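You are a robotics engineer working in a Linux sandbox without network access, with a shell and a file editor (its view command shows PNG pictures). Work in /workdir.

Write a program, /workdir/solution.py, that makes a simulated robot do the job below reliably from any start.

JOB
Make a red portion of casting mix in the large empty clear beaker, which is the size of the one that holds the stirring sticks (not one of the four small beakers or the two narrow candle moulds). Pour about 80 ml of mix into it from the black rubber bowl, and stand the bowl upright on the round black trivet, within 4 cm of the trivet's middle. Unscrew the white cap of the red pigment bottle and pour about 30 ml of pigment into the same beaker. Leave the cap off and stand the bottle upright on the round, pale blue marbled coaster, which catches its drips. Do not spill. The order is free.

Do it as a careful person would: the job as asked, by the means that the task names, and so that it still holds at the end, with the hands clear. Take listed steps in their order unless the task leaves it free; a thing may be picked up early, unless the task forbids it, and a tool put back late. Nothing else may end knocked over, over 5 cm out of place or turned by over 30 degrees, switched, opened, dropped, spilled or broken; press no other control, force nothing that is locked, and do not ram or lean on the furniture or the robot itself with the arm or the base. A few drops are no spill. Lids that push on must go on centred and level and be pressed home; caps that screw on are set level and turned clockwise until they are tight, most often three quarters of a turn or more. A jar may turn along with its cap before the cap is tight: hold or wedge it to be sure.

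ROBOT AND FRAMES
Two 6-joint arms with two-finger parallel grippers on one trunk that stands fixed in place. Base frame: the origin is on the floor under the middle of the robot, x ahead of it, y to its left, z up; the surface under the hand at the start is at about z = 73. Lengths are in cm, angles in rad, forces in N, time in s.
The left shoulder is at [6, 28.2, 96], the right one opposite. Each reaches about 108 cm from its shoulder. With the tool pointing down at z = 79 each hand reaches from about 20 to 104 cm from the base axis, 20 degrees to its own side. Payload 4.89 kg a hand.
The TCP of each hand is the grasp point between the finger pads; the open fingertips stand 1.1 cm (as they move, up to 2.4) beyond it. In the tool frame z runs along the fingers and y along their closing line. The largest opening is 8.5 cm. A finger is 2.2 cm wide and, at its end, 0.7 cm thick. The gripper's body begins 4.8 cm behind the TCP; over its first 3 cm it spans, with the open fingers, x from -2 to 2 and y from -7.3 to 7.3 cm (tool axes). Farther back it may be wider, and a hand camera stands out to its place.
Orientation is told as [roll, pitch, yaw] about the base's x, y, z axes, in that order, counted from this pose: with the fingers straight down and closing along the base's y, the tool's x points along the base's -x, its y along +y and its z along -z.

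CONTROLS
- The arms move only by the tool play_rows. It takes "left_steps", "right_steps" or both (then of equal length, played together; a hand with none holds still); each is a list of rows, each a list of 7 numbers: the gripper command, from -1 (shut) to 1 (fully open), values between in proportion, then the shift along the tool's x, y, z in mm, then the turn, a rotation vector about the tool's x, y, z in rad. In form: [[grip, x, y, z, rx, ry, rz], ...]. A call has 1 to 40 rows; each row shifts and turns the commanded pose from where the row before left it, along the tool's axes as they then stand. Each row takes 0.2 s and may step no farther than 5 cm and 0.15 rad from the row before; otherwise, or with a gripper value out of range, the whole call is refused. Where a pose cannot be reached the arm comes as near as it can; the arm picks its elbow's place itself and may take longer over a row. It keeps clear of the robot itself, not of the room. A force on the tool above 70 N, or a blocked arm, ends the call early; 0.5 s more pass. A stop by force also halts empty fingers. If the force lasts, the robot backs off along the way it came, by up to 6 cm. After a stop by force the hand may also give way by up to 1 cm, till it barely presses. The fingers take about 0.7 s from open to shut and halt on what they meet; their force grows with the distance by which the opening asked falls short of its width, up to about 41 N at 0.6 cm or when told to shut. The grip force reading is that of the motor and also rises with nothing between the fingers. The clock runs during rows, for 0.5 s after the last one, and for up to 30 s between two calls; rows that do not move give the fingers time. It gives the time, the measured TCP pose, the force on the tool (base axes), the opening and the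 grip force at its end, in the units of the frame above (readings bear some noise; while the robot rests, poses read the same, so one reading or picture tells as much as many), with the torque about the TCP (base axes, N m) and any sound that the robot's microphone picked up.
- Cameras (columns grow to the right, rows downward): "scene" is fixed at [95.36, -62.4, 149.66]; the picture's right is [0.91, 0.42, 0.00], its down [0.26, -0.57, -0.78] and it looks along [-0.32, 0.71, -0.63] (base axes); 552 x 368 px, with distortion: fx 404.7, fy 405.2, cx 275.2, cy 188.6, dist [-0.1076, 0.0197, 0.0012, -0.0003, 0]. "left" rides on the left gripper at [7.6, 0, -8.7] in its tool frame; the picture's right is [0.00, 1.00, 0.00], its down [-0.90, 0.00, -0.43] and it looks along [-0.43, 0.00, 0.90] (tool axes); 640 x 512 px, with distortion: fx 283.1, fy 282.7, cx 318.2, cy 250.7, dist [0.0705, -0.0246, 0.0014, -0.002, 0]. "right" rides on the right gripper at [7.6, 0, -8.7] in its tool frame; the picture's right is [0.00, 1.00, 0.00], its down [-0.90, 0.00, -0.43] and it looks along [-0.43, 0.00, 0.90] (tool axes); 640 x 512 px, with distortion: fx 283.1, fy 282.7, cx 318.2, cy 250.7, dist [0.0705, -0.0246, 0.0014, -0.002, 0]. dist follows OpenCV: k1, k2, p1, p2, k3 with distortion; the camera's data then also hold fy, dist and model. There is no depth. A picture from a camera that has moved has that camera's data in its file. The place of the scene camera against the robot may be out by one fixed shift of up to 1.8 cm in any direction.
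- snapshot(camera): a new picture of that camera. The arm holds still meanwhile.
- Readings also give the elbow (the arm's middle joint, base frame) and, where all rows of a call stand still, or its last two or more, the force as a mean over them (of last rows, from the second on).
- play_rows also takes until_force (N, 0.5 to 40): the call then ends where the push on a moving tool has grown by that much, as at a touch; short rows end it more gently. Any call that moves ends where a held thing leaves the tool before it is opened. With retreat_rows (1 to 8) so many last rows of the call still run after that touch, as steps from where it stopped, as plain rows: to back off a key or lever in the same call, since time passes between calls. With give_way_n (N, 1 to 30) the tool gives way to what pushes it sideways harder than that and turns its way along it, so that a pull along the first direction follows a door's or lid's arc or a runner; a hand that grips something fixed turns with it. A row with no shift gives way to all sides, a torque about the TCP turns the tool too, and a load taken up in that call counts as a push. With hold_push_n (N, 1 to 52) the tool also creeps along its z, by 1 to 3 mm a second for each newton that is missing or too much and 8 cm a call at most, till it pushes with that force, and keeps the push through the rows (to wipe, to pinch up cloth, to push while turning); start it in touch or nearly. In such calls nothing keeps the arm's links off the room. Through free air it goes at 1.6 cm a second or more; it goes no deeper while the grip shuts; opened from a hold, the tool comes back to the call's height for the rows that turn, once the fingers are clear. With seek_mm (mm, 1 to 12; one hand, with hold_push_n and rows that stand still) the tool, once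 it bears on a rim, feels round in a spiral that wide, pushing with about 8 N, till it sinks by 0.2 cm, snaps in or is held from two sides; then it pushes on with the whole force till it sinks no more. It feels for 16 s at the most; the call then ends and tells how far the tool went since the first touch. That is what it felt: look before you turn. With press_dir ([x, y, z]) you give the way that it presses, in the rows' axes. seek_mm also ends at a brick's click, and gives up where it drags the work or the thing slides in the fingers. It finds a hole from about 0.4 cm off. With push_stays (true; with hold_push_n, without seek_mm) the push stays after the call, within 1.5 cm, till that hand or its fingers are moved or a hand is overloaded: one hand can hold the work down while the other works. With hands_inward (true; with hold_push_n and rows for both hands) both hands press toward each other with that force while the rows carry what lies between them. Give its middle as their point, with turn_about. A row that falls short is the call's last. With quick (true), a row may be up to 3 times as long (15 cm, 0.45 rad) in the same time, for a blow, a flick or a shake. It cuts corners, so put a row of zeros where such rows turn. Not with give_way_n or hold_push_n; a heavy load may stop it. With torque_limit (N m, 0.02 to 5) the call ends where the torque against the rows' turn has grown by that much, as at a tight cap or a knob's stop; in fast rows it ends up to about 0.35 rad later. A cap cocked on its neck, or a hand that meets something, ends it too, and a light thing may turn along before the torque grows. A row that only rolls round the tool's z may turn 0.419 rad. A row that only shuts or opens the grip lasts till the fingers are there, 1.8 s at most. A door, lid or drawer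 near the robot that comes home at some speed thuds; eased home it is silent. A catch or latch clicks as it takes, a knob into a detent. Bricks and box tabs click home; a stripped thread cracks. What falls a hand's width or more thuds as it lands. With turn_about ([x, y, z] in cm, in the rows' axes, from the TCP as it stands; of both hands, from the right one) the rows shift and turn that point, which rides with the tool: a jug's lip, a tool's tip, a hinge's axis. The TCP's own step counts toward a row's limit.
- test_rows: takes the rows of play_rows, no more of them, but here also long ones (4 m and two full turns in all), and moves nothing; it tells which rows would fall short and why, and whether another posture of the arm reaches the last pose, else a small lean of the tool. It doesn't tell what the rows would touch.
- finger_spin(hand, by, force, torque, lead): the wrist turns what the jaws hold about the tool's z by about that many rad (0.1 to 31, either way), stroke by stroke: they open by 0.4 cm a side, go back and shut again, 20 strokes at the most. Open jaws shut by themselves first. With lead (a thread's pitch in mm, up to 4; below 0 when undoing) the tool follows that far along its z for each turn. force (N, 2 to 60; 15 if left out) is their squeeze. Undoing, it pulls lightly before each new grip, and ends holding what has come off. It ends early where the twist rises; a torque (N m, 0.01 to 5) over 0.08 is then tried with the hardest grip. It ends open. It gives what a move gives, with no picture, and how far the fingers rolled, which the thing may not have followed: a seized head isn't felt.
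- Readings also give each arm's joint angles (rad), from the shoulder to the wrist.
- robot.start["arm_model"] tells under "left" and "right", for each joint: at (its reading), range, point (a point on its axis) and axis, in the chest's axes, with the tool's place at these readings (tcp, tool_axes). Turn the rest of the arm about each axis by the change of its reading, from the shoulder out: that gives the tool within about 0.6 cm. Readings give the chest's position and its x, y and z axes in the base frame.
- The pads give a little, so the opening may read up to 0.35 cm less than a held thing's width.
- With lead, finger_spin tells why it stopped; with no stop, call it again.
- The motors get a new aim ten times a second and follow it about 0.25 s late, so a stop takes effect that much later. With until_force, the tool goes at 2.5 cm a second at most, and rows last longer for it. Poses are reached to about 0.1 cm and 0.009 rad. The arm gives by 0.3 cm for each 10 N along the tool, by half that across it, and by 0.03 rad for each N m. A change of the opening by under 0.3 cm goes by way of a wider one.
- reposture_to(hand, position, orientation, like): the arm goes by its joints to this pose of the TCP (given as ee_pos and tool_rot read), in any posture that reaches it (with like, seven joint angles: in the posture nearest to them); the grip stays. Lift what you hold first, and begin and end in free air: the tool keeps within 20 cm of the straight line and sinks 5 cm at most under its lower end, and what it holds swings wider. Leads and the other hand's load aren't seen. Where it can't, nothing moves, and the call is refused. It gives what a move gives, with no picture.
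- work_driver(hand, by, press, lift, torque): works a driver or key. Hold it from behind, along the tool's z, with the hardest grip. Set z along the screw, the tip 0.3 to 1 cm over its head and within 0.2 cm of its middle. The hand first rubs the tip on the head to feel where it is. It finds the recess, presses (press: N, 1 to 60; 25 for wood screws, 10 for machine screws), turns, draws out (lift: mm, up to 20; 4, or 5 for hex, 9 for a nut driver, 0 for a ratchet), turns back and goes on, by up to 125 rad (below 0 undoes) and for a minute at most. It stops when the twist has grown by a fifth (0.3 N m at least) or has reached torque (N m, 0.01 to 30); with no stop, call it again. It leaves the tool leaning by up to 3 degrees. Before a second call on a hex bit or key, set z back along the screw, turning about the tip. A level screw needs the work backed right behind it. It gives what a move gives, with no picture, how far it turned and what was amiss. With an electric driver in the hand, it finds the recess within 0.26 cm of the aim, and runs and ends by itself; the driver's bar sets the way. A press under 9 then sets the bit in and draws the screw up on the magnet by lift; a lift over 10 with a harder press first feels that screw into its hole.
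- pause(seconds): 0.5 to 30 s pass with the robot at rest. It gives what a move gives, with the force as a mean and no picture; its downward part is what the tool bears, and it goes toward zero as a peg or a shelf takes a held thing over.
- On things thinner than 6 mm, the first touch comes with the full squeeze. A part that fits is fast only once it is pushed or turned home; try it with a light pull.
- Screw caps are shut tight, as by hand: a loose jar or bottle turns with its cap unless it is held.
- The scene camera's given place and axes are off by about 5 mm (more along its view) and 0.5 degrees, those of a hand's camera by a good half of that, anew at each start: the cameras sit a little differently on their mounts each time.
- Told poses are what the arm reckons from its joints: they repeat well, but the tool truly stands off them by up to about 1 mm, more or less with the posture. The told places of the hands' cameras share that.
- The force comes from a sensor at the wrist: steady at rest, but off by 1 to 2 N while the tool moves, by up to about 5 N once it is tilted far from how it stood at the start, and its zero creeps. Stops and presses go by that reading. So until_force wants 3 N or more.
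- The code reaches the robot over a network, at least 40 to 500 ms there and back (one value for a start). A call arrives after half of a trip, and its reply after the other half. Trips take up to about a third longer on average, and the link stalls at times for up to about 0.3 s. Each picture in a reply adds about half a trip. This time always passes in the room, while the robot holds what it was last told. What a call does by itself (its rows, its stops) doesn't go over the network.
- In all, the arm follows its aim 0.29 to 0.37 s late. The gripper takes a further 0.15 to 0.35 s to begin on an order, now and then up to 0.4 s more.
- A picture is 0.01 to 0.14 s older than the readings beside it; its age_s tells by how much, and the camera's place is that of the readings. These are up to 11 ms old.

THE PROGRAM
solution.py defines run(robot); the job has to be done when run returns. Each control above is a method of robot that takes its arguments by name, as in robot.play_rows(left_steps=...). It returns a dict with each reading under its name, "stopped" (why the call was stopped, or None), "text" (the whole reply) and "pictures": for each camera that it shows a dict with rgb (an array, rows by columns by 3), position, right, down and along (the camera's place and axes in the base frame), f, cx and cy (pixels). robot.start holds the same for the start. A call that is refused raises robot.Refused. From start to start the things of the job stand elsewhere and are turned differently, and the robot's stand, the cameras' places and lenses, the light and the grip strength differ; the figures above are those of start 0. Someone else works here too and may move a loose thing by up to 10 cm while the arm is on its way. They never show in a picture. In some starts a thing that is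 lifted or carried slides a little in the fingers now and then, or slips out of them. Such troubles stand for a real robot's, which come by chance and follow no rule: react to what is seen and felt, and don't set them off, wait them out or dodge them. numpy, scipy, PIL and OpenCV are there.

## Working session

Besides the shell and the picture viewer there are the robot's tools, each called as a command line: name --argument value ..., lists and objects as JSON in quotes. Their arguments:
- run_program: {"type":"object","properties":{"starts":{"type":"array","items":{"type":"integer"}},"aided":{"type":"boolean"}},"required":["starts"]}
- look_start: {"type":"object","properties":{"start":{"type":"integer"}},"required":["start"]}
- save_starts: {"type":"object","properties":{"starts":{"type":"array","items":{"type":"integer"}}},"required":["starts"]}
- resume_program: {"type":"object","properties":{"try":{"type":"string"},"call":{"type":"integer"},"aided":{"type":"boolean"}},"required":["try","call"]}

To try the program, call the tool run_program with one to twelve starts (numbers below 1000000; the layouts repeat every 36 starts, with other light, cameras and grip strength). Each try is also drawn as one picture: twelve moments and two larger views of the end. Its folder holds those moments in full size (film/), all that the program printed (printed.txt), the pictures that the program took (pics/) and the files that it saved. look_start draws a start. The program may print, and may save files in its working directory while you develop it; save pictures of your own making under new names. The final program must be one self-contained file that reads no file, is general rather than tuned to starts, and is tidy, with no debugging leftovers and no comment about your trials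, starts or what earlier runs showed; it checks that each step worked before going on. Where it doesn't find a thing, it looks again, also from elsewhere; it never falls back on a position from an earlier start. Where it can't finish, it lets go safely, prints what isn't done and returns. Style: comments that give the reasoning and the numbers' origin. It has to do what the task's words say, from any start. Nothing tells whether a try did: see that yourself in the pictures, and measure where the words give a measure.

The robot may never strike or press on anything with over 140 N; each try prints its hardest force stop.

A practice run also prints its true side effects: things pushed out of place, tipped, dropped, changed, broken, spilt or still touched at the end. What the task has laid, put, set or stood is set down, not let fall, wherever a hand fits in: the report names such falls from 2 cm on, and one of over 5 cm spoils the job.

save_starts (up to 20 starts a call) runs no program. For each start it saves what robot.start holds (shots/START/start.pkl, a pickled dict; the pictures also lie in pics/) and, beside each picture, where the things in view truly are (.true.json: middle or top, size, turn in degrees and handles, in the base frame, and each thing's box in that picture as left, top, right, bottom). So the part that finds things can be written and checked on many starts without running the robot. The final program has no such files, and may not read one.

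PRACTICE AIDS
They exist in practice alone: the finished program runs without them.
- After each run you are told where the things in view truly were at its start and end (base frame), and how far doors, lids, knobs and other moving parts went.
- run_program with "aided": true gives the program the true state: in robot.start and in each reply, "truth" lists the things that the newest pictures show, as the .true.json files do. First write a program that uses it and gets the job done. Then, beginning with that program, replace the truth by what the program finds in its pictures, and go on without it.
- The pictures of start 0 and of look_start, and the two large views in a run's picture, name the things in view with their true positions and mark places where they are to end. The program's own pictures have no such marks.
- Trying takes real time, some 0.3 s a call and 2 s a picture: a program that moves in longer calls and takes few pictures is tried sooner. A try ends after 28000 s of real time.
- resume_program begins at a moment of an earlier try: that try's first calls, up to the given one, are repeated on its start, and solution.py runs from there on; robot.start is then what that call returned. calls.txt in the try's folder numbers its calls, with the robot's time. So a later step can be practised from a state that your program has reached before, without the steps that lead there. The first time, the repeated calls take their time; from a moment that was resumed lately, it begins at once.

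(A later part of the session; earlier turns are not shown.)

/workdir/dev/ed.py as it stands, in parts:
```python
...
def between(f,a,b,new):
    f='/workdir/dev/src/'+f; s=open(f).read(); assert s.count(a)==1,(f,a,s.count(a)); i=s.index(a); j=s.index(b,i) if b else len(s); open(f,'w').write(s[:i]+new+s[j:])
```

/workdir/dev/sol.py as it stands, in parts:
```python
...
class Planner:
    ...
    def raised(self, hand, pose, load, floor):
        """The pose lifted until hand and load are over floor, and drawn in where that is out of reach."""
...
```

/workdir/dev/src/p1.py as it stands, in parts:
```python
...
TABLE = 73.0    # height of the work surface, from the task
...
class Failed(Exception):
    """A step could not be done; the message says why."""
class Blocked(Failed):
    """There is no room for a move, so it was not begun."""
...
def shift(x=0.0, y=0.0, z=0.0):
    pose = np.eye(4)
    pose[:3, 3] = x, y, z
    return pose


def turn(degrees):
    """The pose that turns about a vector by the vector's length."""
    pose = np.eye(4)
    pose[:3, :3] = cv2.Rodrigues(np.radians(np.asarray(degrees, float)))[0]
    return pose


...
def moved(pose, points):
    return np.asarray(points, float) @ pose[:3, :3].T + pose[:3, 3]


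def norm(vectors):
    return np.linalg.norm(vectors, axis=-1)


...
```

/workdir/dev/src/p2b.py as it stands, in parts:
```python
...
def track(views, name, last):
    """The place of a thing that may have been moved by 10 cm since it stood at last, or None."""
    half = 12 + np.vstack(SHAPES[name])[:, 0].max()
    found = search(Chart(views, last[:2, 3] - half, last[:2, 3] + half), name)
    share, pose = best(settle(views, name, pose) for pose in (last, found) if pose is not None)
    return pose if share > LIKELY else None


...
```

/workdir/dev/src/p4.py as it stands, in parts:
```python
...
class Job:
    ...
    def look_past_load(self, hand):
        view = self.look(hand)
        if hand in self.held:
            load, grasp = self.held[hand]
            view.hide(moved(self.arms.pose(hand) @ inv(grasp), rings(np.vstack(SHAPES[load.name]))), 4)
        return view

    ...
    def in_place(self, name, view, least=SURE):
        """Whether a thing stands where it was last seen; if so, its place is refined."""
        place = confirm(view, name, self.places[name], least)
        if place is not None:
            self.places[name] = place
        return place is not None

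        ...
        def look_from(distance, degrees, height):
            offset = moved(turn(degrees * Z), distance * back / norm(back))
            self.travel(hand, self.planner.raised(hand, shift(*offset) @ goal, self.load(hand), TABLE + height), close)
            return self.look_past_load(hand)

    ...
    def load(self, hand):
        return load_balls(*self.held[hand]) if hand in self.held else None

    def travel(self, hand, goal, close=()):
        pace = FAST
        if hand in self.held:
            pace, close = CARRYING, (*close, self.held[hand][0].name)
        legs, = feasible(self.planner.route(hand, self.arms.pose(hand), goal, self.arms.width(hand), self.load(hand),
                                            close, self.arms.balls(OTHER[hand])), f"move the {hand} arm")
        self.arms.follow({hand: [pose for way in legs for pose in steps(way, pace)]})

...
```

```bash
cd /workdir/dev; cat src/p2.py src/p2b.py
```

```text
# -------------------------------------------------------------- the things

# Every thing is round, so its shape is one or more convex parts, each a list of
# circles (radius, height over its foot), measured in close pictures.
BODY = [(3.05, 0.0), (3.35, 0.4), (3.38, 6.25), (3.15, 6.8), (1.95, 7.95)]
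SHAPES = {
    "bowl": [[(3.0, 0.0), (4.2, 1.0), (4.9, 2.4), (5.45, 4.2), (6.6, 8.7)]],
    "trivet": [[(7.2, 0.7), (7.2, 1.3)]],
    "capped bottle": [BODY, [(2.12, 8.75), (2.12, 10.28)]],
    "bottle": [BODY, [(1.76, 8.5), (1.76, 10.0)]],
    "cap": [[(2.12, 0.0), (2.12, 1.53)]],
    "coaster": [[(4.3, 0.1), (4.3, 0.95)]],
    "beaker": [[(3.0, 0.05), (3.13, 0.3), (3.64, 9.6)], [(3.77, 9.72)]],
    "scale": [[(8.5, 0.0), (8.5, 2.9)]],    # the circle round its square pan
}


# ------------------------------------------------------------------ seeing

def ramp(value, low, high):
    return np.clip((value - low) / (high - low), 0, 1)


def finger_parts(width):
    """Corners of the gripper's parts that its own camera sees (tool frame)."""
    y, tip = width / 2, 2.4 - 1.3 * (width / WIDEST) ** 3
    pad = [(1.1, y, tip), (1.1, y + 0.8, tip), (1.1, y, tip - 3.9), (1.1, y + 1.6, tip - 3.9)]
    links = [(1.4, y, tip - 3.9), (1.4, y + 2.6, tip - 4.1), (1.9, 0.6, -7.5), (1.4, 7.3, -7.2)]
    palm = [(1.4, 0, -4.8), (1.4, 1.9, -4.8), (3.7, 0, -7.5), (3.7, 3.7, -7.5)]
    return [np.array([(a * x, side * y, z) for x, y, z in part for a in (1, -1)])
            for part in (pad, links, palm) for side in (1, -1)]


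class View:
    """A hand camera's picture without its distortion, and what is hidden in it."""

    def __init__(self, picture, camera):
        self.camera = camera
        self.lens = np.array([[picture["f"], 0, picture["cx"]],
                              [0, picture.get("fy", picture["f"]), picture["cy"]], [0, 0, 1]])
        self.told = np.eye(4)
        self.told[:3] = np.column_stack([picture[key] for key in ("right", "down", "along", "position")])
        rgb = np.asarray(picture["rgb"], np.uint8)
        distortion = np.array(picture.get("dist", [0] * 5), float)
        self.rgb = cv2.GaussianBlur(cv2.undistort(rgb.astype(np.float32), self.lens, distortion), (0, 0), 0.7)
        frame = cv2.undistort(np.ones(rgb.shape[:2], np.uint8), self.lens, distortion)
        self.shown = cv2.erode(frame, np.ones((7, 7)), borderValue=0)
        # On a log scale an edge is as strong in the shade as in the light.
        self.log = np.log(self.rgb + 20)
        self.tints = {}

    def matrix(self):
        return self.lens @ inv(self.told @ self.camera.mount)[:3]

    def pixels(self, points):
        spots = moved(self.matrix(), points)
        return spots[..., :2] / np.maximum(spots[..., 2:], 0.3)

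    def hide(self, points, margin=10):
        """Marks what lies behind a convex body as unseen."""
        if moved(self.matrix(), points)[:, 2].max() > 1:
            hull = cv2.convexHull(self.pixels(points).astype(np.int32))
            cv2.fillConvexPoly(self.shown, hull, 0)
            cv2.polylines(self.shown, [hull], True, 0, 2 * margin)

    def tint(self, name):
        """How well each pixel has this look, from 0 to 1, judged against the table's colour."""
        if not self.tints:
            red, green, blue = cv2.split(self.rgb / self.camera.grey)
            top, low = np.maximum.reduce([red, green, blue]), np.minimum.reduce([red, green, blue])
            colour = (top - low) / (top + 0.1)
            pale = ramp(top, 0.4, 0.6) * ramp(colour, 0.45, 0.3)
            # Marbling is pale blue and pale yellow side by side.
            hue = (blue - red) / (top + 0.1) * cv2.erode(pale, np.ones((3, 3)))
            mottle = np.abs(hue - cv2.GaussianBlur(hue, (0, 0), 4))
            self.tints = {
                "dark": ramp(top, 0.7, 0.45) * ramp(colour, 0.45, 0.3),
                "pale": pale,
                "strong": 1 - pale,
                "green": ramp((green - red) / (top + 0.1), 0.15, 0.3),
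                "red": ramp((red - green) / (top + 0.1), 0.3, 0.45) * ramp((green - blue) / (top + 0.1), 0.3, 0.15),
                "marbled": ramp(cv2.blur(mottle, (7, 7)), 0.012, 0.04) * pale,
            }
        return self.tints[name]


def sample(image, pixels):
    flat = pixels.reshape(-1, pixels.shape[-2], 2).astype(np.float32)
    return cv2.remap(image, flat, None, cv2.INTER_LINEAR).reshape(pixels.shape[:-1] + image.shape[2:])


@dataclass
class Camera:
    """What is learnt of a hand camera: how it sits off its told place, and the table's colour in it."""
    mount: np.ndarray
    grey: np.ndarray = None


class Chart:
    """Several views laid over a level grid. Only what truly is at a height coincides there."""

    def __init__(self, views, low, high, step=0.25):
        self.views, self.low, self.step = views, np.array(low, float), step
        self.size = tuple(((np.array(high) - low) / step).astype(int))
        self.places = self.low + step * np.moveaxis(np.indices(self.size), 0, -1)

    def lay(self, view, image, z):
        cells = np.array([[0, self.step, self.low[0]], [self.step, 0, self.low[1]], [0, 0, z], [0, 0, 1]])
        return cv2.warpPerspective(image, view.matrix() @ cells, self.size[::-1],
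                                   flags=cv2.INTER_LINEAR | cv2.WARP_INVERSE_MAP)

    def shown(self, view, z):
        depth = view.matrix()[2]
        ahead = depth[0] * self.places[:, :1, 0] + depth[2] * z + depth[3] > 3 - depth[1] * self.places[:1, :, 1]
        return self.lay(view, view.shown, z) * ahead

    def cue(self, look, radius, z):
        """For each place, how much of the circle round it has this look, or is an edge."""
        span = np.arange(-int(radius / self.step) - 3, int(radius / self.step) + 4) * self.step
        offset = span[:, None] + 1j * span
        circle = np.exp(-0.5 * ((abs(offset) - radius) / (0.7 * self.step)) ** 2)
        circle /= circle.sum()
        kernels = [circle * wave(2 * np.angle(offset)) for wave in (np.cos, np.sin)] if look == "edge" else [circle]
        totals, count = np.zeros((len(kernels), *self.size), np.float32), np.zeros(self.size, np.float32)
        for view in self.views:
            if look == "edge":
                # Doubling the angle drops an edge's sign and dividing drops its strength, down to that of
                # the grain: so a clear rim counts like a black one.
                flat = self.lay(view, view.log, z)
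                dx, dy = (cv2.Sobel(flat, -1, *order, scale=1 / (8 * self.step)) for order in ((0, 1), (1, 0)))
                xx, yy, xy = (cv2.transform(a * b, np.ones((1, 3))) for a, b in ((dx, dx), (dy, dy), (dx, dy)))
                values = np.array([xx - yy, 2 * xy]) / (xx + yy + 0.001)
            else:
                values = self.lay(view, view.tint(look), z)
            shown = self.shown(view, z)
            totals += values * shown
            count += shown
        # The extra count keeps a chance match in a single view's corner from winning.
        doubt = 0.1 + 0.12 * len(self.views) * (look == "edge")
        return (sum(cv2.filter2D(total, -1, kernel) for total, kernel in zip(totals, kernels))
                / (cv2.filter2D(count, -1, circle) + doubt))

    def peaks(self, score, least, count=1):
        score, found = score.copy(), []
        while len(found) < count and score.max() > least:
            found.append((score.max(), self.places[np.unravel_index(score.argmax(), self.size)]))
            score[norm(self.places - found[-1][1]) < 5] = 0
        return found


def outline(view, pose, shape):
    """The curves that a thing shows in a view: its silhouette and its top circle, in its own frame."""
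    curves, fronts = [], []
    for part in shape[::-1]:
        points = rings(part)
        pixels = view.pixels(moved(pose, points)).astype(np.float32)
        hull = cv2.convexHull(pixels, returnPoints=False)[:, 0]
        loops = [points[hull]]
        if not fronts and len(part) > 1 and moved(inv(pose), view.told[:3, 3])[2] > part[-1][1] + 4:
            loops.append(rings(part[-1:]))
        for loop in loops:
            loop = np.vstack([loop, loop[:1]])
            length = np.r_[0, np.cumsum(norm(np.diff(view.pixels(moved(pose, loop)), axis=0)))]
            even = np.linspace(0, length[-1], int(np.clip(length[-1] / 2, 12, 300)), endpoint=False)
            curves.append((np.column_stack([np.interp(even, length, axis) for axis in loop.T]), list(fronts)))
        fronts.append(pixels[hull])
    return curves


def edges_near(view, pose, shape, reach):
    """For points of the outline, the strongest edge within reach (cm): (point, normal, pixel, strength)."""
    found = []
    for points, fronts in outline(view, pose, shape):
        pixels = view.pixels(moved(pose, points))
        tangent = np.roll(pixels, -1, 0) - np.roll(pixels, 1, 0)
        normal = tangent[:, ::-1] * [1, -1] / (norm(tangent)[:, None] + 1e-9)
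        span = int(np.clip(reach * view.lens[0, 0] / norm(moved(pose, points) - view.told[:3, 3]).mean(), 2, 40)) + 1
        steps = np.arange(-span - 1, span + 2)
        across = pixels[:, None] + steps[:, None] * normal[:, None]
        usable = sample(view.shown, across)[:, span - 2:span + 5].all(1)
        for front in fronts:
            usable &= [cv2.pointPolygonTest(front, tuple(pixel), True) < -2 for pixel in pixels]
        values = sample(view.log, across)
        # Averaging along the curve lifts a faint rim out of the grain and wipes out edges that cross it.
        slope = ndimage.uniform_filter1d(values[:, 2:] - values[:, :-2], 7, axis=0, mode="wrap")
        strength = norm(slope) * sample(view.shown, across)[:, 1:-1]
        best = 1 + (strength * np.exp(-(steps[1:-1] / span) ** 2))[:, 1:-1].argmax(1)
        before, at, after = (strength[np.arange(len(best)), best + k] for k in (-1, 0, 1))
        offset = best - span + 0.5 * (before - after) / (before - 2 * at + after - 1e-9)
        offset[(at <= before) | (at <= after) | (at < 0.012)] = 1000   # no edge: too far off to count
        found.append(np.c_[points, normal, pixels + offset[:, None] * normal][usable])
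    return np.vstack(found)


def misses(view, pose, edges):
    return ((view.pixels(moved(pose, edges[:, :3])) - edges[:, 5:]) * edges[:, 3:5]).sum(1)


def support(views, pose, shape):
    """The share of the outline along which the strongest edge nearby is the outline's own."""
    hits = np.concatenate([abs(misses(view, pose, edges_near(view, pose, shape, 0.8)))
                           < 0.4 + 0.1 * view.lens[0, 0] / norm(pose[:3, 3] - view.told[:3, 3]) for view in views])
    return hits.sum() / (len(hits) + 20)


def fit(views, things, spread, reaches=(1.0, 0.6, 0.3, 0.2)):
    """Finds the numbers for which the outlines lie on the pictures' edges.

    things(numbers) gives (pose, shape) pairs; spread is how far from 0 each number is expected.
    """
    spread = np.array(spread, float)
    scaled = np.zeros(len(spread))

    def all_misses(scaled):
        poses = [pose for pose, _ in things(scaled * spread)]
        return np.concatenate([misses(view, poses[k], edges) for view, k, edges in matches])

    for reach in reaches:
        matches = [(view, k, edges_near(view, pose, shape, reach))
                   for k, (pose, shape) in enumerate(things(scaled * spread)) for view in views]
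        miss = all_misses(scaled)
        slopes = np.column_stack([all_misses(scaled + nudge) - miss for nudge in 0.01 * np.eye(len(spread))]) / 0.01
        change = np.zeros(len(spread))
        for _ in range(8):
            # Cauchy weights shed edges of other things; about ten neighbours err alike, hence 0.1.
            weighted = slopes.T * 0.1 / (1 + ((miss + slopes @ change) / (0.4 + 3 * reach)) ** 2)
            change = -np.linalg.solve(weighted @ slopes + np.eye(len(spread)), weighted @ miss + scaled)
        scaled += change
    return [pose for pose, _ in things(scaled * spread)]


# What tells each thing from the rest: circles (look, radius, height) whose shares are multiplied.
CUES = {
    "bowl": [("edge", 6.6, 8.7), ("dark", 6.1, 8.7), ("pale", 2, 4.5), ("dark", 3, 0)],
    "trivet": [("edge", 7.2, 1.1), ("dark", 6.4, 1.3), ("dark", 3, 1.3), ("pale", 9, 0.5)],
    "capped bottle": [("edge", 2.1, 10.2), ("red", 2.8, 6.3), ("pale", 1.2, 10.2)],
    "bottle": [("edge", 3.3, 6.2), ("red", 2.8, 6.3), ("red", 1.0, 9.5)],
    "coaster": [("edge", 4.3, 0.8), ("marbled", 3.2, 1), ("marbled", 1.5, 1), ("pale", 6, 0.5)],
    "beaker": [("edge", 3.72, 9.7), ("edge", 3.05, 0.1), ("pale", 3, 8), ("pale", 3, 8)],
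}
# What else stands on the bench: its cues, about half of the score that they reach, how many to look for,
# and the radius and height to keep off.
CLUTTER = {
    "display": ([("dark", 4.5, 2.7), ("green", 1, 2.6)], 0.25, 1, 7.0, 3.0),
    "jug": ([("edge", 4.6, 13.9), ("edge", 4.6, 13.9), ("edge", 5.7, 0.1), ("dark", 3.5, 13.5)], 0.02, 1, 6.5, 14.0),
    "pail": ([("edge", 10.1, 0.1), ("edge", 11.4, 16.5), ("edge", 10.8, 10)], 0.008, 1, 13.0, 20.0),
    "sticks": ([("marbled", 2, 5), ("marbled", 2.5, 9), ("marbled", 3.2, 12.5)], 0.17, 3, 6.0, 14.5),
    "bottles": ([("edge", 2.1, 10.2), ("strong", 2.8, 6.3), ("pale", 1.2, 10.2)], 0.2, 3, 3.5, 10.3),
    "small beakers": ([("edge", 2.8, 7.2), ("edge", 2.3, 0.1), ("pale", 2, 5)], 0.05, 4, 3.2, 7.5),
    "moulds": ([("edge", 2.7, 10), ("edge", 2.8, 0.1), ("pale", 2, 5)], 0.07, 2, 3.4, 10.3),
}
# A true outline has a support of 0.4 to 0.9; a chance one has about 0.2, and seldom up to 0.4.
LIKELY, SURE = 0.33, 0.44
STILL = 1.2    # cm; a shift this small needs no new plan


def candidates(chart, name, foot, count):
    score = np.prod([np.maximum(chart.cue(look, r, foot + h), 0) for look, r, h in CUES[name]], axis=0)
    return [(value, shift(*place, foot)) for value, place in chart.peaks(score, 0.015, count)]


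def settle(views, name, pose):
    """Moves an upright thing onto its outline in the views: (support, pose)."""
    # Some play in height takes up what error is left in the camera's place; a low view would turn it into distance.
    fitted = fit(views, lambda by: [(shift(*by) @ pose, SHAPES[name])], [0.7, 0.7, 0.1], (0.7, 0.4, 0.25))[0]
    return support(views, fitted, SHAPES[name]), shift(*fitted[:2, 3], pose[2, 3])


def feet(name):
    """The heights at which a thing may stand: the bowl on the scale or the trivet, the bottle on the coaster."""
    return TABLE + np.array({"bowl": (2.9, 1.4, 0), "bottle": (0, 1.0)}.get(name, (0,)))


def search(chart, name):
    """The likeliest place of a thing on the chart, or None."""
    guesses = sorted((guess for foot in feet(name) for guess in candidates(chart, name, foot, 5)),
                     key=lambda guess: -guess[0])
    rated = [(score, *settle(chart.views, name, pose)) for score, pose in guesses[:5] if score > guesses[0][0] / 3]
    # The empty beaker, the faintest thing, rates 0.01 or more; the other beakers and the moulds rate 0.003 at most.
    return best([(score * share ** 3, pose) for score, share, pose in rated if share > LIKELY] + [(0.004, None)])[1]


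def confirm(view, name, last, least):
    """The exact place of a thing if it still stands at last, else None."""
    share, pose = settle([view], name, last)
    return pose if share > least and apart(pose, last) < STILL else None


def track(views, name, last):
    """The place of a thing that may have been moved by 10 cm since it stood at last, or None."""
    half = 12 + np.vstack(SHAPES[name])[:, 0].max()
    found = search(Chart(views, last[:2, 3] - half, last[:2, 3] + half), name)
    share, pose = best(settle(views, name, pose) for pose in (last, found) if pose is not None)
    return pose if share > LIKELY else None


def in_hand(views, name, tool, grasp):
    """The tool's pose in the frame of the thing that it holds, last known as grasp; None if that is not seen."""
    def trial(start, spread, reaches):
        pose = fit(views, lambda by: [(tool @ start @ shift(*by[:3]) @ turn(by[3:]) @ inv(grasp), SHAPES[name])],
                   spread, reaches)[0]
        return support(views, pose, SHAPES[name]), inv(pose) @ tool

    kept = trial(np.eye(4), [0.15, 0.15, 0.15, 1, 1, 1], (0.5, 0.3, 0.15))
    # Between the pads a thing can slide along x and z, and swing about y.
    slid = best(trial(turn(degrees * Y), [0.6, 0.15, 0.6, 3, 6, 3], (2.0, 1.2, 0.6, 0.3, 0.15))
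                for degrees in (0, -15, 15))
    # Tilt and distance look alike in an outline, so the looser fit has to be clearly the better one.
    share, grasp = slid if slid[0] > max(kept[0] + 0.12, SURE) else kept
    return grasp if share > LIKELY else None


def is_open(views, place):
    """Whether the bottle's mouth looks red from above, not white."""
    mouth = moved(place, rings([(0.8, 10.1)]))
    seen = [[sample(image, view.pixels(mouth)) for image in (view.tint("red"), view.shown)] for view in views]
    return sum(((red - 0.4) * shown).sum() for red, shown in seen) > 0


def calibrate(chart, cameras):
    """Learns the table's colour in each camera, and the mounts with which all views agree on the plainest things."""
    for camera in cameras:
        seen = np.vstack([view.rgb[view.shown > 0][::16] for view in chart.views if view.camera is camera])
        camera.grey, camera.mount = np.percentile(seen, 60, axis=0).astype(np.float32), np.eye(4)
    marks = {name: pose for name in ("trivet", "bowl", "capped bottle", "coaster")
             for _, pose in candidates(chart, name, feet(name)[0], 1)}

    def things(numbers):
        for camera, six in zip(cameras, numbers[:12].reshape(2, 6)):
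            camera.mount = shift(*six[:3]) @ turn(six[3:])
        return [(shift(*by) @ marks[name], SHAPES[name]) for name, by in zip(marks, numbers[12:].reshape(-1, 2))]
    if marks:
        # The task gives the mounts' errors as about 0.3 cm and 0.3 degrees.
        fit(chart.views, things, [0.3] * 12 + [1] * 2 * len(marks), (1.5, 1.0, 0.6, 0.3, 0.2))


def find_clutter(chart):
    posts = []
    for cues, least, count, radius, height in CLUTTER.values():
        score = np.prod([np.maximum(chart.cue(look, r, TABLE + h), 0) for look, r, h in cues], axis=0)
        posts += [(*place, radius, TABLE + height) for _, place in chart.peaks(score, least, count)]
    return posts


# The heights of the beaker's printed marks, and the ml that they stand for.
MARKS = ([0.1, 1.75, 3.33, 4.83, 6.27], [0, 50, 100, 150, 200])


def read_level(view, place, expected):
    """The ml in the beaker, seen from the side; None if no level stands out."""
    pose = fit([view], lambda by: [(shift(*by) @ place, SHAPES["beaker"])], [0.15, 0.15, 0.2], (0.5, 0.3, 0.15))[0]
    toward = view.told[:2, 3] - pose[:2, 3]
    heights = np.arange(-0.2, 7, 0.02)[:, None]
    radii = 3.0 + 0.055 * heights
    score = 1
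    # The surface shows as two arcs, on the near wall and on the far one; marks and glints match one at the most.
    for side in (0, np.pi):
        angles = np.arctan2(toward[1], toward[0]) + side + np.linspace(-1, 1, 80)
        wall = np.dstack(np.broadcast_arrays(radii * np.cos(angles), radii * np.sin(angles), heights))
        colours = sample(view.log, view.pixels(moved(pose, wall))) @ np.array([[1, 1, 1], [1, 1, -2], [1, -1, 0]]).T
        step = np.median(ndimage.gaussian_filter(colours, (4, 3, 0), (1, 0, 0)), axis=1)
        score = score * norm(step / (np.median(abs(step), axis=0) + 5e-5))
    levels = np.interp(heights[:, 0], *MARKS)
    # The beaker's bottom shows as two such arcs too.
    likely = score * (abs(levels - expected) < 30)
    peak = likely.argmax()
    clear = likely[peak] > 2 * likely[abs(levels - levels[peak]) > 12].max()
    return levels[peak] if clear else None
```

```bash
cd /workdir/dev; cat ks.py; cat build.sh; cat ed.py; cat src/dbg.py; cat rep.py
```

```text
import time,sys,traceback
exec(open('/workdir/dev/mc.py').read().split("if __name__=='__main__'")[0])
JARS=[(11.3,-43.4,4,9.5),(20.8,-46.9,4,9.5),(10.3,-52.4,4,9.5),(19.8,-55.9,4,9.5),(30.8,-51.4,4,9.5)]
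class Rob:
    class Refused(Exception): pass
    def __init__(s): s.T={h:PARKED[h].copy() for h in HANDS}; s.w=dict.fromkeys(HANDS,8.5); s.t=0; s.start=s.rep(); s.jar=99; s.unreach=0; s.jump=0; s.arms=99
    def rep(s,st=None):
        r={'stopped':st,'clock':s.t}
        for h in HANDS: r[h+'_ee_pos']=s.T[h][:3,3].copy(); r[h+'_tool_rot']=Rotation.from_matrix((s.T[h]@FINGERS_DOWN)[:3,:3]).as_euler('xyz'); r[h+'_grip_width']=s.w[h]
        return r
    def pause(s,seconds): s.t+=seconds; return s.rep()
    def play_rows(s,until_force=None,**k):
        who=[x.name for x in traceback.extract_stack()]; st=None
        for key,rows in k.items():
            h=key[:-6]; last=None; assert 0<len(rows)<=40
            if until_force==4 and 'set_down' in who: rows=rows[:len(rows)//2]; st='force'
            for r in rows:
                assert norm(r[1:4])<=50 and norm(r[4:])<=.15,(r,who)
                s.T[h]=s.T[h]@shift(*np.array(r[1:4])/10)@turn(np.degrees(r[4:])); a=solve_arm(h,s.T[h])
                if a is None: s.unreach+=1; s.where=who[-5:-2]
                else:
                    if last is not None: s.jump=max(s.jump,abs(a[0]-last).max())
                    last=a[0]; s.jar=min(s.jar,gap_to_posts(arm_balls(h,s.T[h],s.w[h]),s.jars))
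            o=(rows[-1][0]+1)/2*8.5
            if o>0.01: s.w[h]=o
            elif who[-3]=='jaws': s.w[h]={3.5:.5,5.6:4.1,8.5:6.7}[round(s.w[h],1)]
        s.t+=.2*len(rows)+.7; return s.rep(st)
def sim(k):
    W,what=world(k%36,np.random.default_rng(k) if k>=36 else None); rob=Rob(); T=truth(k%36); notes=[]
    rob.jars=[(*(T['bowl']+T['sgn']*np.array(c[:2])),c[2],TABLE+c[3]) for c in JARS]
    def stock(self,chart):
        if not self.places: self.places.update(W.places); self.planner.clutter=W.planner.clutter
        return []
    Job.take_stock=stock; Job.look=Job.look_past_load=lambda *a: None; Job.in_place=Job.regauge=lambda *a: True
    g=globals(); g['read_level']=lambda *a: None; g['Chart']=lambda *a: None
    def pr(s):
        if s.startswith('Setback'): notes.append('/'.join(x.name for x in traceback.extract_tb(sys.exc_info()[2]) if x.name not in('run','persistent','feasible')))
        elif s!='Done.': notes.append('NOT')
    g['print']=pr; run(rob); del g['print']
    if notes or rob.jar<1 or rob.unreach or rob.jump>.5: print(k,k%36,what,list(dict.fromkeys(notes)),'jar %.1f'%rob.jar if rob.jar<1 else '','unreach %d %s'%(rob.unreach,rob.where) if rob.unreach else '','jump %.2f'%rob.jump if rob.jump>.5 else '',flush=True)
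if __name__=='__main__':
    for k in eval(sys.argv[1]): sim(k)
#!/bin/sh
cd /workdir/dev/src; cat p1.py p2.py p2b.py p3.py p4.py > ../sol.py
if [ "$1" = final ]; then cp ../sol.py /workdir/solution.py; else cat ../sol.py dbg.py > /workdir/solution.py; fi
python3 -c "import sys; sys.dont_write_bytecode=True; sys.path.insert(0,'/workdir'); import solution"
def sub(f,a,b):
    f='/workdir/dev/src/'+f; s=open(f).read(); assert s.count(a)==1,(f,a,s.count(a)); open(f,'w').write(s.replace(a,b))
def between(f,a,b,new):
    f='/workdir/dev/src/'+f; s=open(f).read(); assert s.count(a)==1,(f,a,s.count(a)); i=s.index(a); j=s.index(b,i) if b else len(s); open(f,'w').write(s[:i]+new+s[j:])


# ======== development wrapper (not part of the final file)
import pickle, time, traceback, functools
_OUT=open('log.txt','w') if __name__!='solution' else None
def print(*a): _OUT.write(' '.join(map(str,a))+'\n'); _OUT.flush()
_LOG=[]; _JOB=[None]; _TRUTH=[None]
def _f(x):
    if isinstance(x,np.ndarray):
        if x.shape==(4,4): return 'P'+str(x[:3,3].round(2).tolist())+str(turn_of(x).round(1).tolist())
        return str(x.round(2).tolist()) if x.size<13 else 'arr'
    if isinstance(x,(float,np.floating)): return f'{x:.2f}'
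    if isinstance(x,(tuple,list)): return '('+' '.join(_f(y) for y in x[:8])+')'
    if isinstance(x,(str,int,bool,type(None),np.bool_)): return str(x)
    return getattr(x,'name','')
def _trace(owner,name,enter=False):
    f=getattr(owner,name) if owner else globals()[name]
    @functools.wraps(f)
    def g(*a,**k):
        t=lambda: _JOB[0].arms.reply['clock']
        if enter: print(f'{t():.0f} > {name}',_f(a)); return f(*a,**k)
        r=f(*a,**k); print(f'{t():.0f}   {name}',_f(a),'->',_f(r)); return r
    if owner: setattr(owner,name,g)
    else: globals()[name]=g
_init=Job.__init__
def _i(self,robot): _init(self,robot); _JOB[0]=self
Job.__init__=_i
class _Proxy:
    def __init__(s,r): s._r=r; s.start=r.start; s.Refused=r.Refused
    def __getattr__(s,n):
        f=getattr(s._r,n)
        def g(**k):
            r=f(**k); j=_JOB[0]
            if n=='snapshot':
                c=k['camera']; p=dict(r['pictures'][c]); st=[x.name for x in traceback.extract_stack() if x.name not in('g','look','<listcomp>','<module>')]
                p.update(cam=c,tag='/'.join(st[-2:]),TL=j.arms.pose('left'),TR=j.arms.pose('right'),w={h:j.arms.width(h) for h in HANDS},truth=r.get('truth'),clock=j.arms.reply['clock'],
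                  places={a:b.copy() for a,b in j.places.items()},poured=dict(j.poured),clutter=list(j.planner.clutter),held={h:(v[0].name,v[1]) for h,v in j.held.items()},mount={h:(x.mount,x.grey) for h,x in j.cameras.items()})
                _LOG.append(p)
            elif n!='test_rows':
                if r.get('stopped'): print('      STOP',r['stopped'][:75],[(_f(np.array(r[h+'_ee_pos'])),_f(np.array(r[h+'_wrist_force'])),r[h+'_grip_width']) for h in HANDS if h+'_steps' in k])
                for line in r['text'].split('\n'):
                    if any(w in line for w in('reach','sound','heard','slip','meet')): print('      TEXT',line[:300])
            return r
        return g
_settle=settle; _SH=[0]
def settle(*a):
    r=_settle(*a); _SH[0]=r[0]; return r
_confirm=confirm
def confirm(v,n,last,least):
    r=_confirm(v,n,last,least); print(f"{_JOB[0].arms.reply['clock']:.0f}   confirm pic{len(_LOG)-1} {n} {_SH[0]:.2f}",'NONE' if r is None else (r-last)[:2,3].round(2)); return r
_ts=Job.take_stock
def _t(self,chart):
    r=_ts(self,chart); print('    stock',r,' '.join(f"{n}{_f(p[:3,3])}{settle(chart.views,n,p)[0]:.2f}" for n,p in self.places.items() if n not in('scale','cap')),len(self.planner.clutter)); return r
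Job.take_stock=_t
_rg=Job.regauge; _support=support; _SU=[]
def support(*a):
    _SU.append(_support(*a)); return _SU[-1]
def _r(self,hand,*o):
    g=self.held[hand][1]; r=_rg(self,hand,*o); D=inv(g)@self.held[hand][1]
    print(f"{self.arms.reply['clock']:.0f}   regauge pic{len(_LOG)-1} {len(o)+1}v {_SU[-4]:.2f} {max(_SU[-3:]):.2f}",D[:3,3].round(2),turn_of(D).round(1),self.arms.width(hand),'' if r else 'NONE','SLID' if norm(D[:3,3])>.45 or norm(turn_of(D))>3 else ''); return r
Job.regauge=_r
_tip=Job.tip
def _p(self,hand,frame,deg,per):
    if per<1: print('      dip',round(deg,1),'')
    return _tip(self,hand,frame,deg,per)
Job.tip=_p
_feas=feasible
def feasible(plan,purpose):
    if plan[0]<1.5: print('      tight',purpose,round(plan[0],2))
    return _feas(plan,purpose)
_trace(None,'read_level')
for _n in ('pick','put_at','put_on_rest','pour','uncap','lay_cap'): _trace(Job,_n,True)
_run=run
def run(robot):
    try: _run(_Proxy(robot))
    except Exception: print(traceback.format_exc()[-700:])
    pickle.dump(_LOG,open('shots.pkl','wb'))
    print('END',_JOB[0].arms.reply['clock'],{k:round(float(v),1) for k,v in _JOB[0].poured.items()})
import sys,glob,re
for d in sorted(glob.glob(f'/workdir/runs/{sys.argv[1]}*'),key=lambda d:int(d.split('start')[1])):
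    out=[]; pour=''; strokes=0; low={}
    for l in open(d+'/log.txt'):
        l=' '.join(l.split())
        if m:=re.search(r'confirm pic(\d+) ([a-z ]*) (\d\.\d\d) ',l):
            if 'NONE' in l or float(m[3])<.45: out.append(l)
        elif l.startswith('dip'): pour+=' '+l.split()[1]+':'
        elif 'read_level' in l: pour+=l.split('->')[1].split('.')[0].strip().join(['' if pour.endswith(':') else ' (','' if pour.endswith(':') else ')'])
        elif m:=re.search(r'regauge pic\d+ \dv (\S+) (\S+)',l):
            if 'NONE' in l or 'SLID' in l or max(float(m[1]),float(m[2]))<.45: out.append(l)
        elif l.startswith('stock'):
            if not l.startswith('stock []'): out.append(l[:60])
            for n,s in re.findall(r'([a-z]+)\[[^\]]+\](\d\.\d\d)',l):
                if float(s)<.42: out.append(f'stock {n} {s}')
        elif l.startswith('STOP'):
            if 'changed by as much' in l or 'changed by as muc' in l: strokes+=1
            else: out.append(l[:200])
        elif ' > ' in l:
            if 'put_at' in l: out.append('put_at')
        elif l.startswith('END'): end=l
        elif l!='Done.': out.append(l[:200])
    print('==',d.split('/')[-1],end.replace("'",''),pour,'stops',strokes); 
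    if out: print('   ',' | '.join(out[:int(sys.argv[2]) if len(sys.argv)>2 else 14]))
```

```bash
cd /workdir/dev; cat > e.py <<'EOF'
from ed import *
between('p4.py','''        def look_from(distance, degrees, height):''','''        if place is None:
            raise Failed(f"the {name} is not where''','''        def looks(height, *stands):
            """Views from those stands (cm back from the goal, degrees to the side) that the arm has room for."""
            for distance, degrees in stands:
                pose = shift(*moved(turn(degrees * Z), distance * back / norm(back))) @ goal
                with contextlib.suppress(Blocked):
                    self.travel(hand, self.planner.raised(hand, pose, self.load(hand), TABLE + height), close)
                    yield self.look_past_load(hand)

        first = next(looks(17, (7, 0), (7, 60), (7, -60), (3, 0), (0, 0)), None)
        if first is None:
            raise Blocked(f"there is no room to look at the {name}")
        if self.in_place(name, first):
            self.travel(hand, goal, close)
            if self.in_place(name, self.look_past_load(hand)):
                return shift(*(self.places[name] - frame)[:2, 3]) @ frame
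        views = list(itertools.islice(looks(24, (14, -50), (14, 50), (14, 0), (12, -100), (12, 100), (0, 0)), 3))
        place = track(views, name, self.places[name]) if views else None
''')
EOF
python3 e.py && ./build.sh && cat mc.py | head -60; export OMP_NUM_THREADS=1; (python3 ks.py "range(0,36)" > ks1.txt 2>&1 & python3 ks.py "range(36,72)" > ks2.txt 2>&1; wait); cat ks1.txt ks2.txt
```

```text
import time,sys
exec(open('/workdir/dev/sol.py').read())
from data import truth
CL=[(-9,0,7,3),(6,-16.2,6.5,14),(-10.2,31.1,3.5,10.3),(-9.7,41.1,3.5,10.3),(-12.2,50.4,3.2,7.5),(-2.3,49.4,3.2,7.5),(-11.1,58.4,3.2,7.5),(-1.7,57.9,3.2,7.5),(-7.7,-33.9,6,14.5),(-.7,-46.4,3.4,10),(-11,-45,3.4,10),(23,56.5,13,20)]
class R: start={}
def world(s,rng=None):
    T=truth(s); J=Job(R); P=J.planner
    P.clutter=[(*(T['bowl']+T['sgn']*np.array(c[:2])),c[2],TABLE+c[3]) for c in CL]
    for n in ('bowl','beaker','trivet','capped bottle','coaster'): P.places[n]=shift(*T[n.split()[-1]],TABLE+2.9*(n=='bowl'))
    P.places['scale']=shift(*T['bowl'],TABLE); what=''
    if rng:
        n=rng.choice(['beaker','beaker','trivet','capped bottle','coaster'])
        posts=np.array(P.clutter+[P.post(k) for k in P.places if k!=n])
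        for _ in range(200):
            a=rng.uniform(0,7); q=P.places[n][:2,3]+rng.uniform(5,10)*np.array([np.cos(a),np.sin(a)])
            if (norm(posts[:,:2]-q)-posts[:,2]-P.post(n)[2]).min()>1.5 and 24<q[0]<110: P.places[n]=shift(*q,TABLE); what=f'{n} {q.round()}'; break
    return J,what
def plan(J):
    P=J.planner; out=[J.choose_grasp(BOWL,P.top('trivet'),True)[0]]
    P.places['bowl']=P.top('trivet')
    J.pick=lambda *a: None; J.put_at=lambda h,spot: P.places.update({'capped bottle':spot})
    J.make_room(); w,h,_,_=P.uncapping(P.places['capped bottle']); out.append(w)
    P.places['bottle']=P.places.pop('capped bottle'); w,p=P.cap_spot(OTHER[h or 'left']); out.append(w); P.places['cap']=p
    out.append(J.choose_grasp(BOTTLE,P.top('coaster'),True)[0]); return np.round(out,1)
if __name__=='__main__':
    for k in range(int(sys.argv[1]),int(sys.argv[2])):
        J,what=world(k%36,np.random.default_rng(k) if k>=36 else None); t=time.time(); o=plan(J)
        if o.min()<0.5: print(k,k%36,what,o,round(time.time()-t),flush=True)
0 0  ['serve/pick/seize/approach', 'NOT']   
1 1  ['serve/pick/seize/approach', 'NOT']   
2 2  ['serve/pick/seize/approach', 'NOT']   
3 3  ['serve/pick/seize/approach', 'NOT']   
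4 4  ['serve/pick/seize/approach', 'NOT']   
5 5  ['serve/pick/seize/approach', 'NOT']   
6 6  ['serve/pick/seize/approach', 'NOT']   
7 7  ['serve/pick/seize/approach', 'NOT']   
8 8  ['serve/pick/seize/approach', 'NOT']   
9 9  ['serve/pick/seize/approach', 'NOT']   
10 10  ['serve/pick/seize/approach', 'NOT']   
11 11  ['serve/pick/seize/approach', 'NOT']   
12 12  ['serve/pick/seize/approach', 'NOT']   
13 13  ['serve/pick/seize/approach', 'NOT']   
14 14  ['serve/pick/seize/approach', 'NOT']   
15 15  ['serve/pick/seize/approach', 'NOT']   
16 16  ['serve/pick/seize/approach', 'NOT']   
17 17  ['serve/pick/seize/approach', 'NOT']   
18 18  ['serve/pick/seize/approach', 'NOT']   
19 19  ['serve/pick/seize/approach', 'NOT']   
20 20  ['serve/pick/seize/approach', 'NOT']   
21 21  ['serve/pick/seize/approach', 'NOT']   
22 22  ['serve/pick/seize/approach', 'NOT']   
23 23  ['serve/pick/seize/approach', 'NOT']   
24 24  ['serve/pick/seize/approach', 'NOT']   
25 25  ['serve/pick/seize/approach', 'NOT']   
26 26  ['serve/pick/seize/approach', 'NOT']   
27 27  ['serve/pick/seize/approach', 'NOT']   
28 28  ['serve/pick/seize/approach', 'NOT']   
29 29  ['serve/pick/seize/approach', 'NOT']   
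30 30  ['serve/pick/seize/approach', 'NOT']   
31 31  ['serve/pick/seize/approach', 'NOT']   
32 32  ['serve/pick/seize/approach', 'NOT']   
33 33  ['serve/pick/seize/approach', 'NOT']   
34 34  ['serve/pick/seize/approach', 'NOT']   
35 35  ['serve/pick/seize/approach', 'NOT']   
36 0 beaker [37. 13.] ['serve/pick/seize/approach', 'NOT']   
37 1 beaker [55.  0.] ['serve/pick/seize/approach', 'NOT']   
38 2 beaker [28. 11.] ['serve/pick/seize/approach', 'NOT']   
39 3 coaster [87. 15.] ['serve/pick/seize/approach', 'NOT']   
40 4 trivet [ 59. -43.] ['serve/pick/seize/approach', 'NOT']   
41 5 capped bottle [75. 16.] ['serve/pick/seize/approach', 'NOT']   
42 6 beaker [46.  7.] ['serve/pick/seize/approach', 'NOT']   
43 7 trivet [ 56. -17.] ['serve/pick/seize/approach', 'NOT']   
44 8 capped bottle [66. 24.] ['serve/pick/seize/approach', 'NOT']   
45 9 coaster [93.  9.] ['serve/pick/seize/approach', 'NOT']   
46 10 trivet [ 50. -30.] ['serve/pick/seize/approach', 'NOT']   
47 11 beaker [59. -5.] ['serve/pick/seize/approach', 'NOT']   
48 12 beaker [42. -9.] ['serve/pick/seize/approach', 'NOT']   
49 13 beaker [67.  5.] ['serve/pick/seize/approach', 'NOT']   
50 14 capped bottle [64. 17.] ['serve/pick/seize/approach', 'NOT']   
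51 15 beaker [88. -8.] ['serve/pick/seize/approach', 'NOT']   
52 16 coaster [109.  -5.] ['serve/pick/seize/approach', 'NOT']   
53 17 capped bottle [ 68. -16.] ['serve/pick/seize/approach', 'NOT']   
54 18 beaker [64. 20.] ['serve/pick/seize/approach', 'NOT']   
55 19 coaster [104.  15.] ['serve/pick/seize/approach', 'NOT']   
56 20 beaker [103.  -6.] ['serve', 'NOT']   
57 21 beaker [48.  1.] ['serve/pick/seize/approach', 'NOT']   
58 22 trivet [ 58. -28.] ['serve/pick/seize/approach', 'NOT']   
59 23 capped bottle [81.  8.] ['serve/pick/seize/approach', 'NOT']   
60 24 beaker [54. -6.] ['serve/pick/seize/approach', 'NOT']   
61 25 trivet [ 61. -32.] ['serve/pick/seize/approach', 'NOT']   
62 26 trivet [ 52. -50.] ['serve/pick/seize/approach', 'NOT']   
63 27 trivet [ 40. -18.] ['serve/pick/seize/approach', 'NOT']   
64 28 trivet [ 49. -31.] ['serve/pick/seize/approach', 'NOT']   
65 29 beaker [90.  3.] ['serve/pick/seize/approach', 'NOT']   
66 30 coaster [93. 21.] ['serve/pick/seize/approach', 'NOT']   
67 31 capped bottle [72. 14.] ['serve/pick/seize/approach', 'NOT']   
68 32 trivet [ 46. -29.] ['serve/pick/seize/approach', 'NOT']   
69 33 beaker [32. 23.] ['serve/pick/seize/approach', 'NOT']   
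70 34 capped bottle [78. 10.] ['serve/pick/seize/approach', 'NOT']   
71 35 coaster [83. 12.] ['serve/pick/seize/approach', 'NOT']   
```

```bash
cd /workdir/dev; sed -i 's/Job.look=Job.look_past_load=lambda \*a: None/Job.look=Job.look_past_load=lambda *a: 1/' ks.py; export OMP_NUM_THREADS=1; (python3 ks.py "range(0,36)" > ks1.txt 2>&1 & python3 ks.py "range(36,72)" > ks2.txt 2>&1; wait); cat ks1.txt ks2.txt | head -30
```

```text
2 2  []  unreach 2 ['looks', 'travel', 'follow'] 
52 16 coaster [109.  -5.] ['serve', 'NOT']   
56 20 beaker [103.  -6.] ['serve', 'NOT']   
```

```bash
cd /workdir/dev; export OMP_NUM_THREADS=1; (python3 ks.py "range(72,108)" > ks1.txt 2>&1 & python3 ks.py "range(108,144)" > ks2.txt 2>&1; wait); cat ks1.txt ks2.txt | head -30
```

```text
124 16 coaster [110. -16.] ['serve', 'NOT']   
132 24 coaster [108.  -2.] ['serve', 'NOT']   
```

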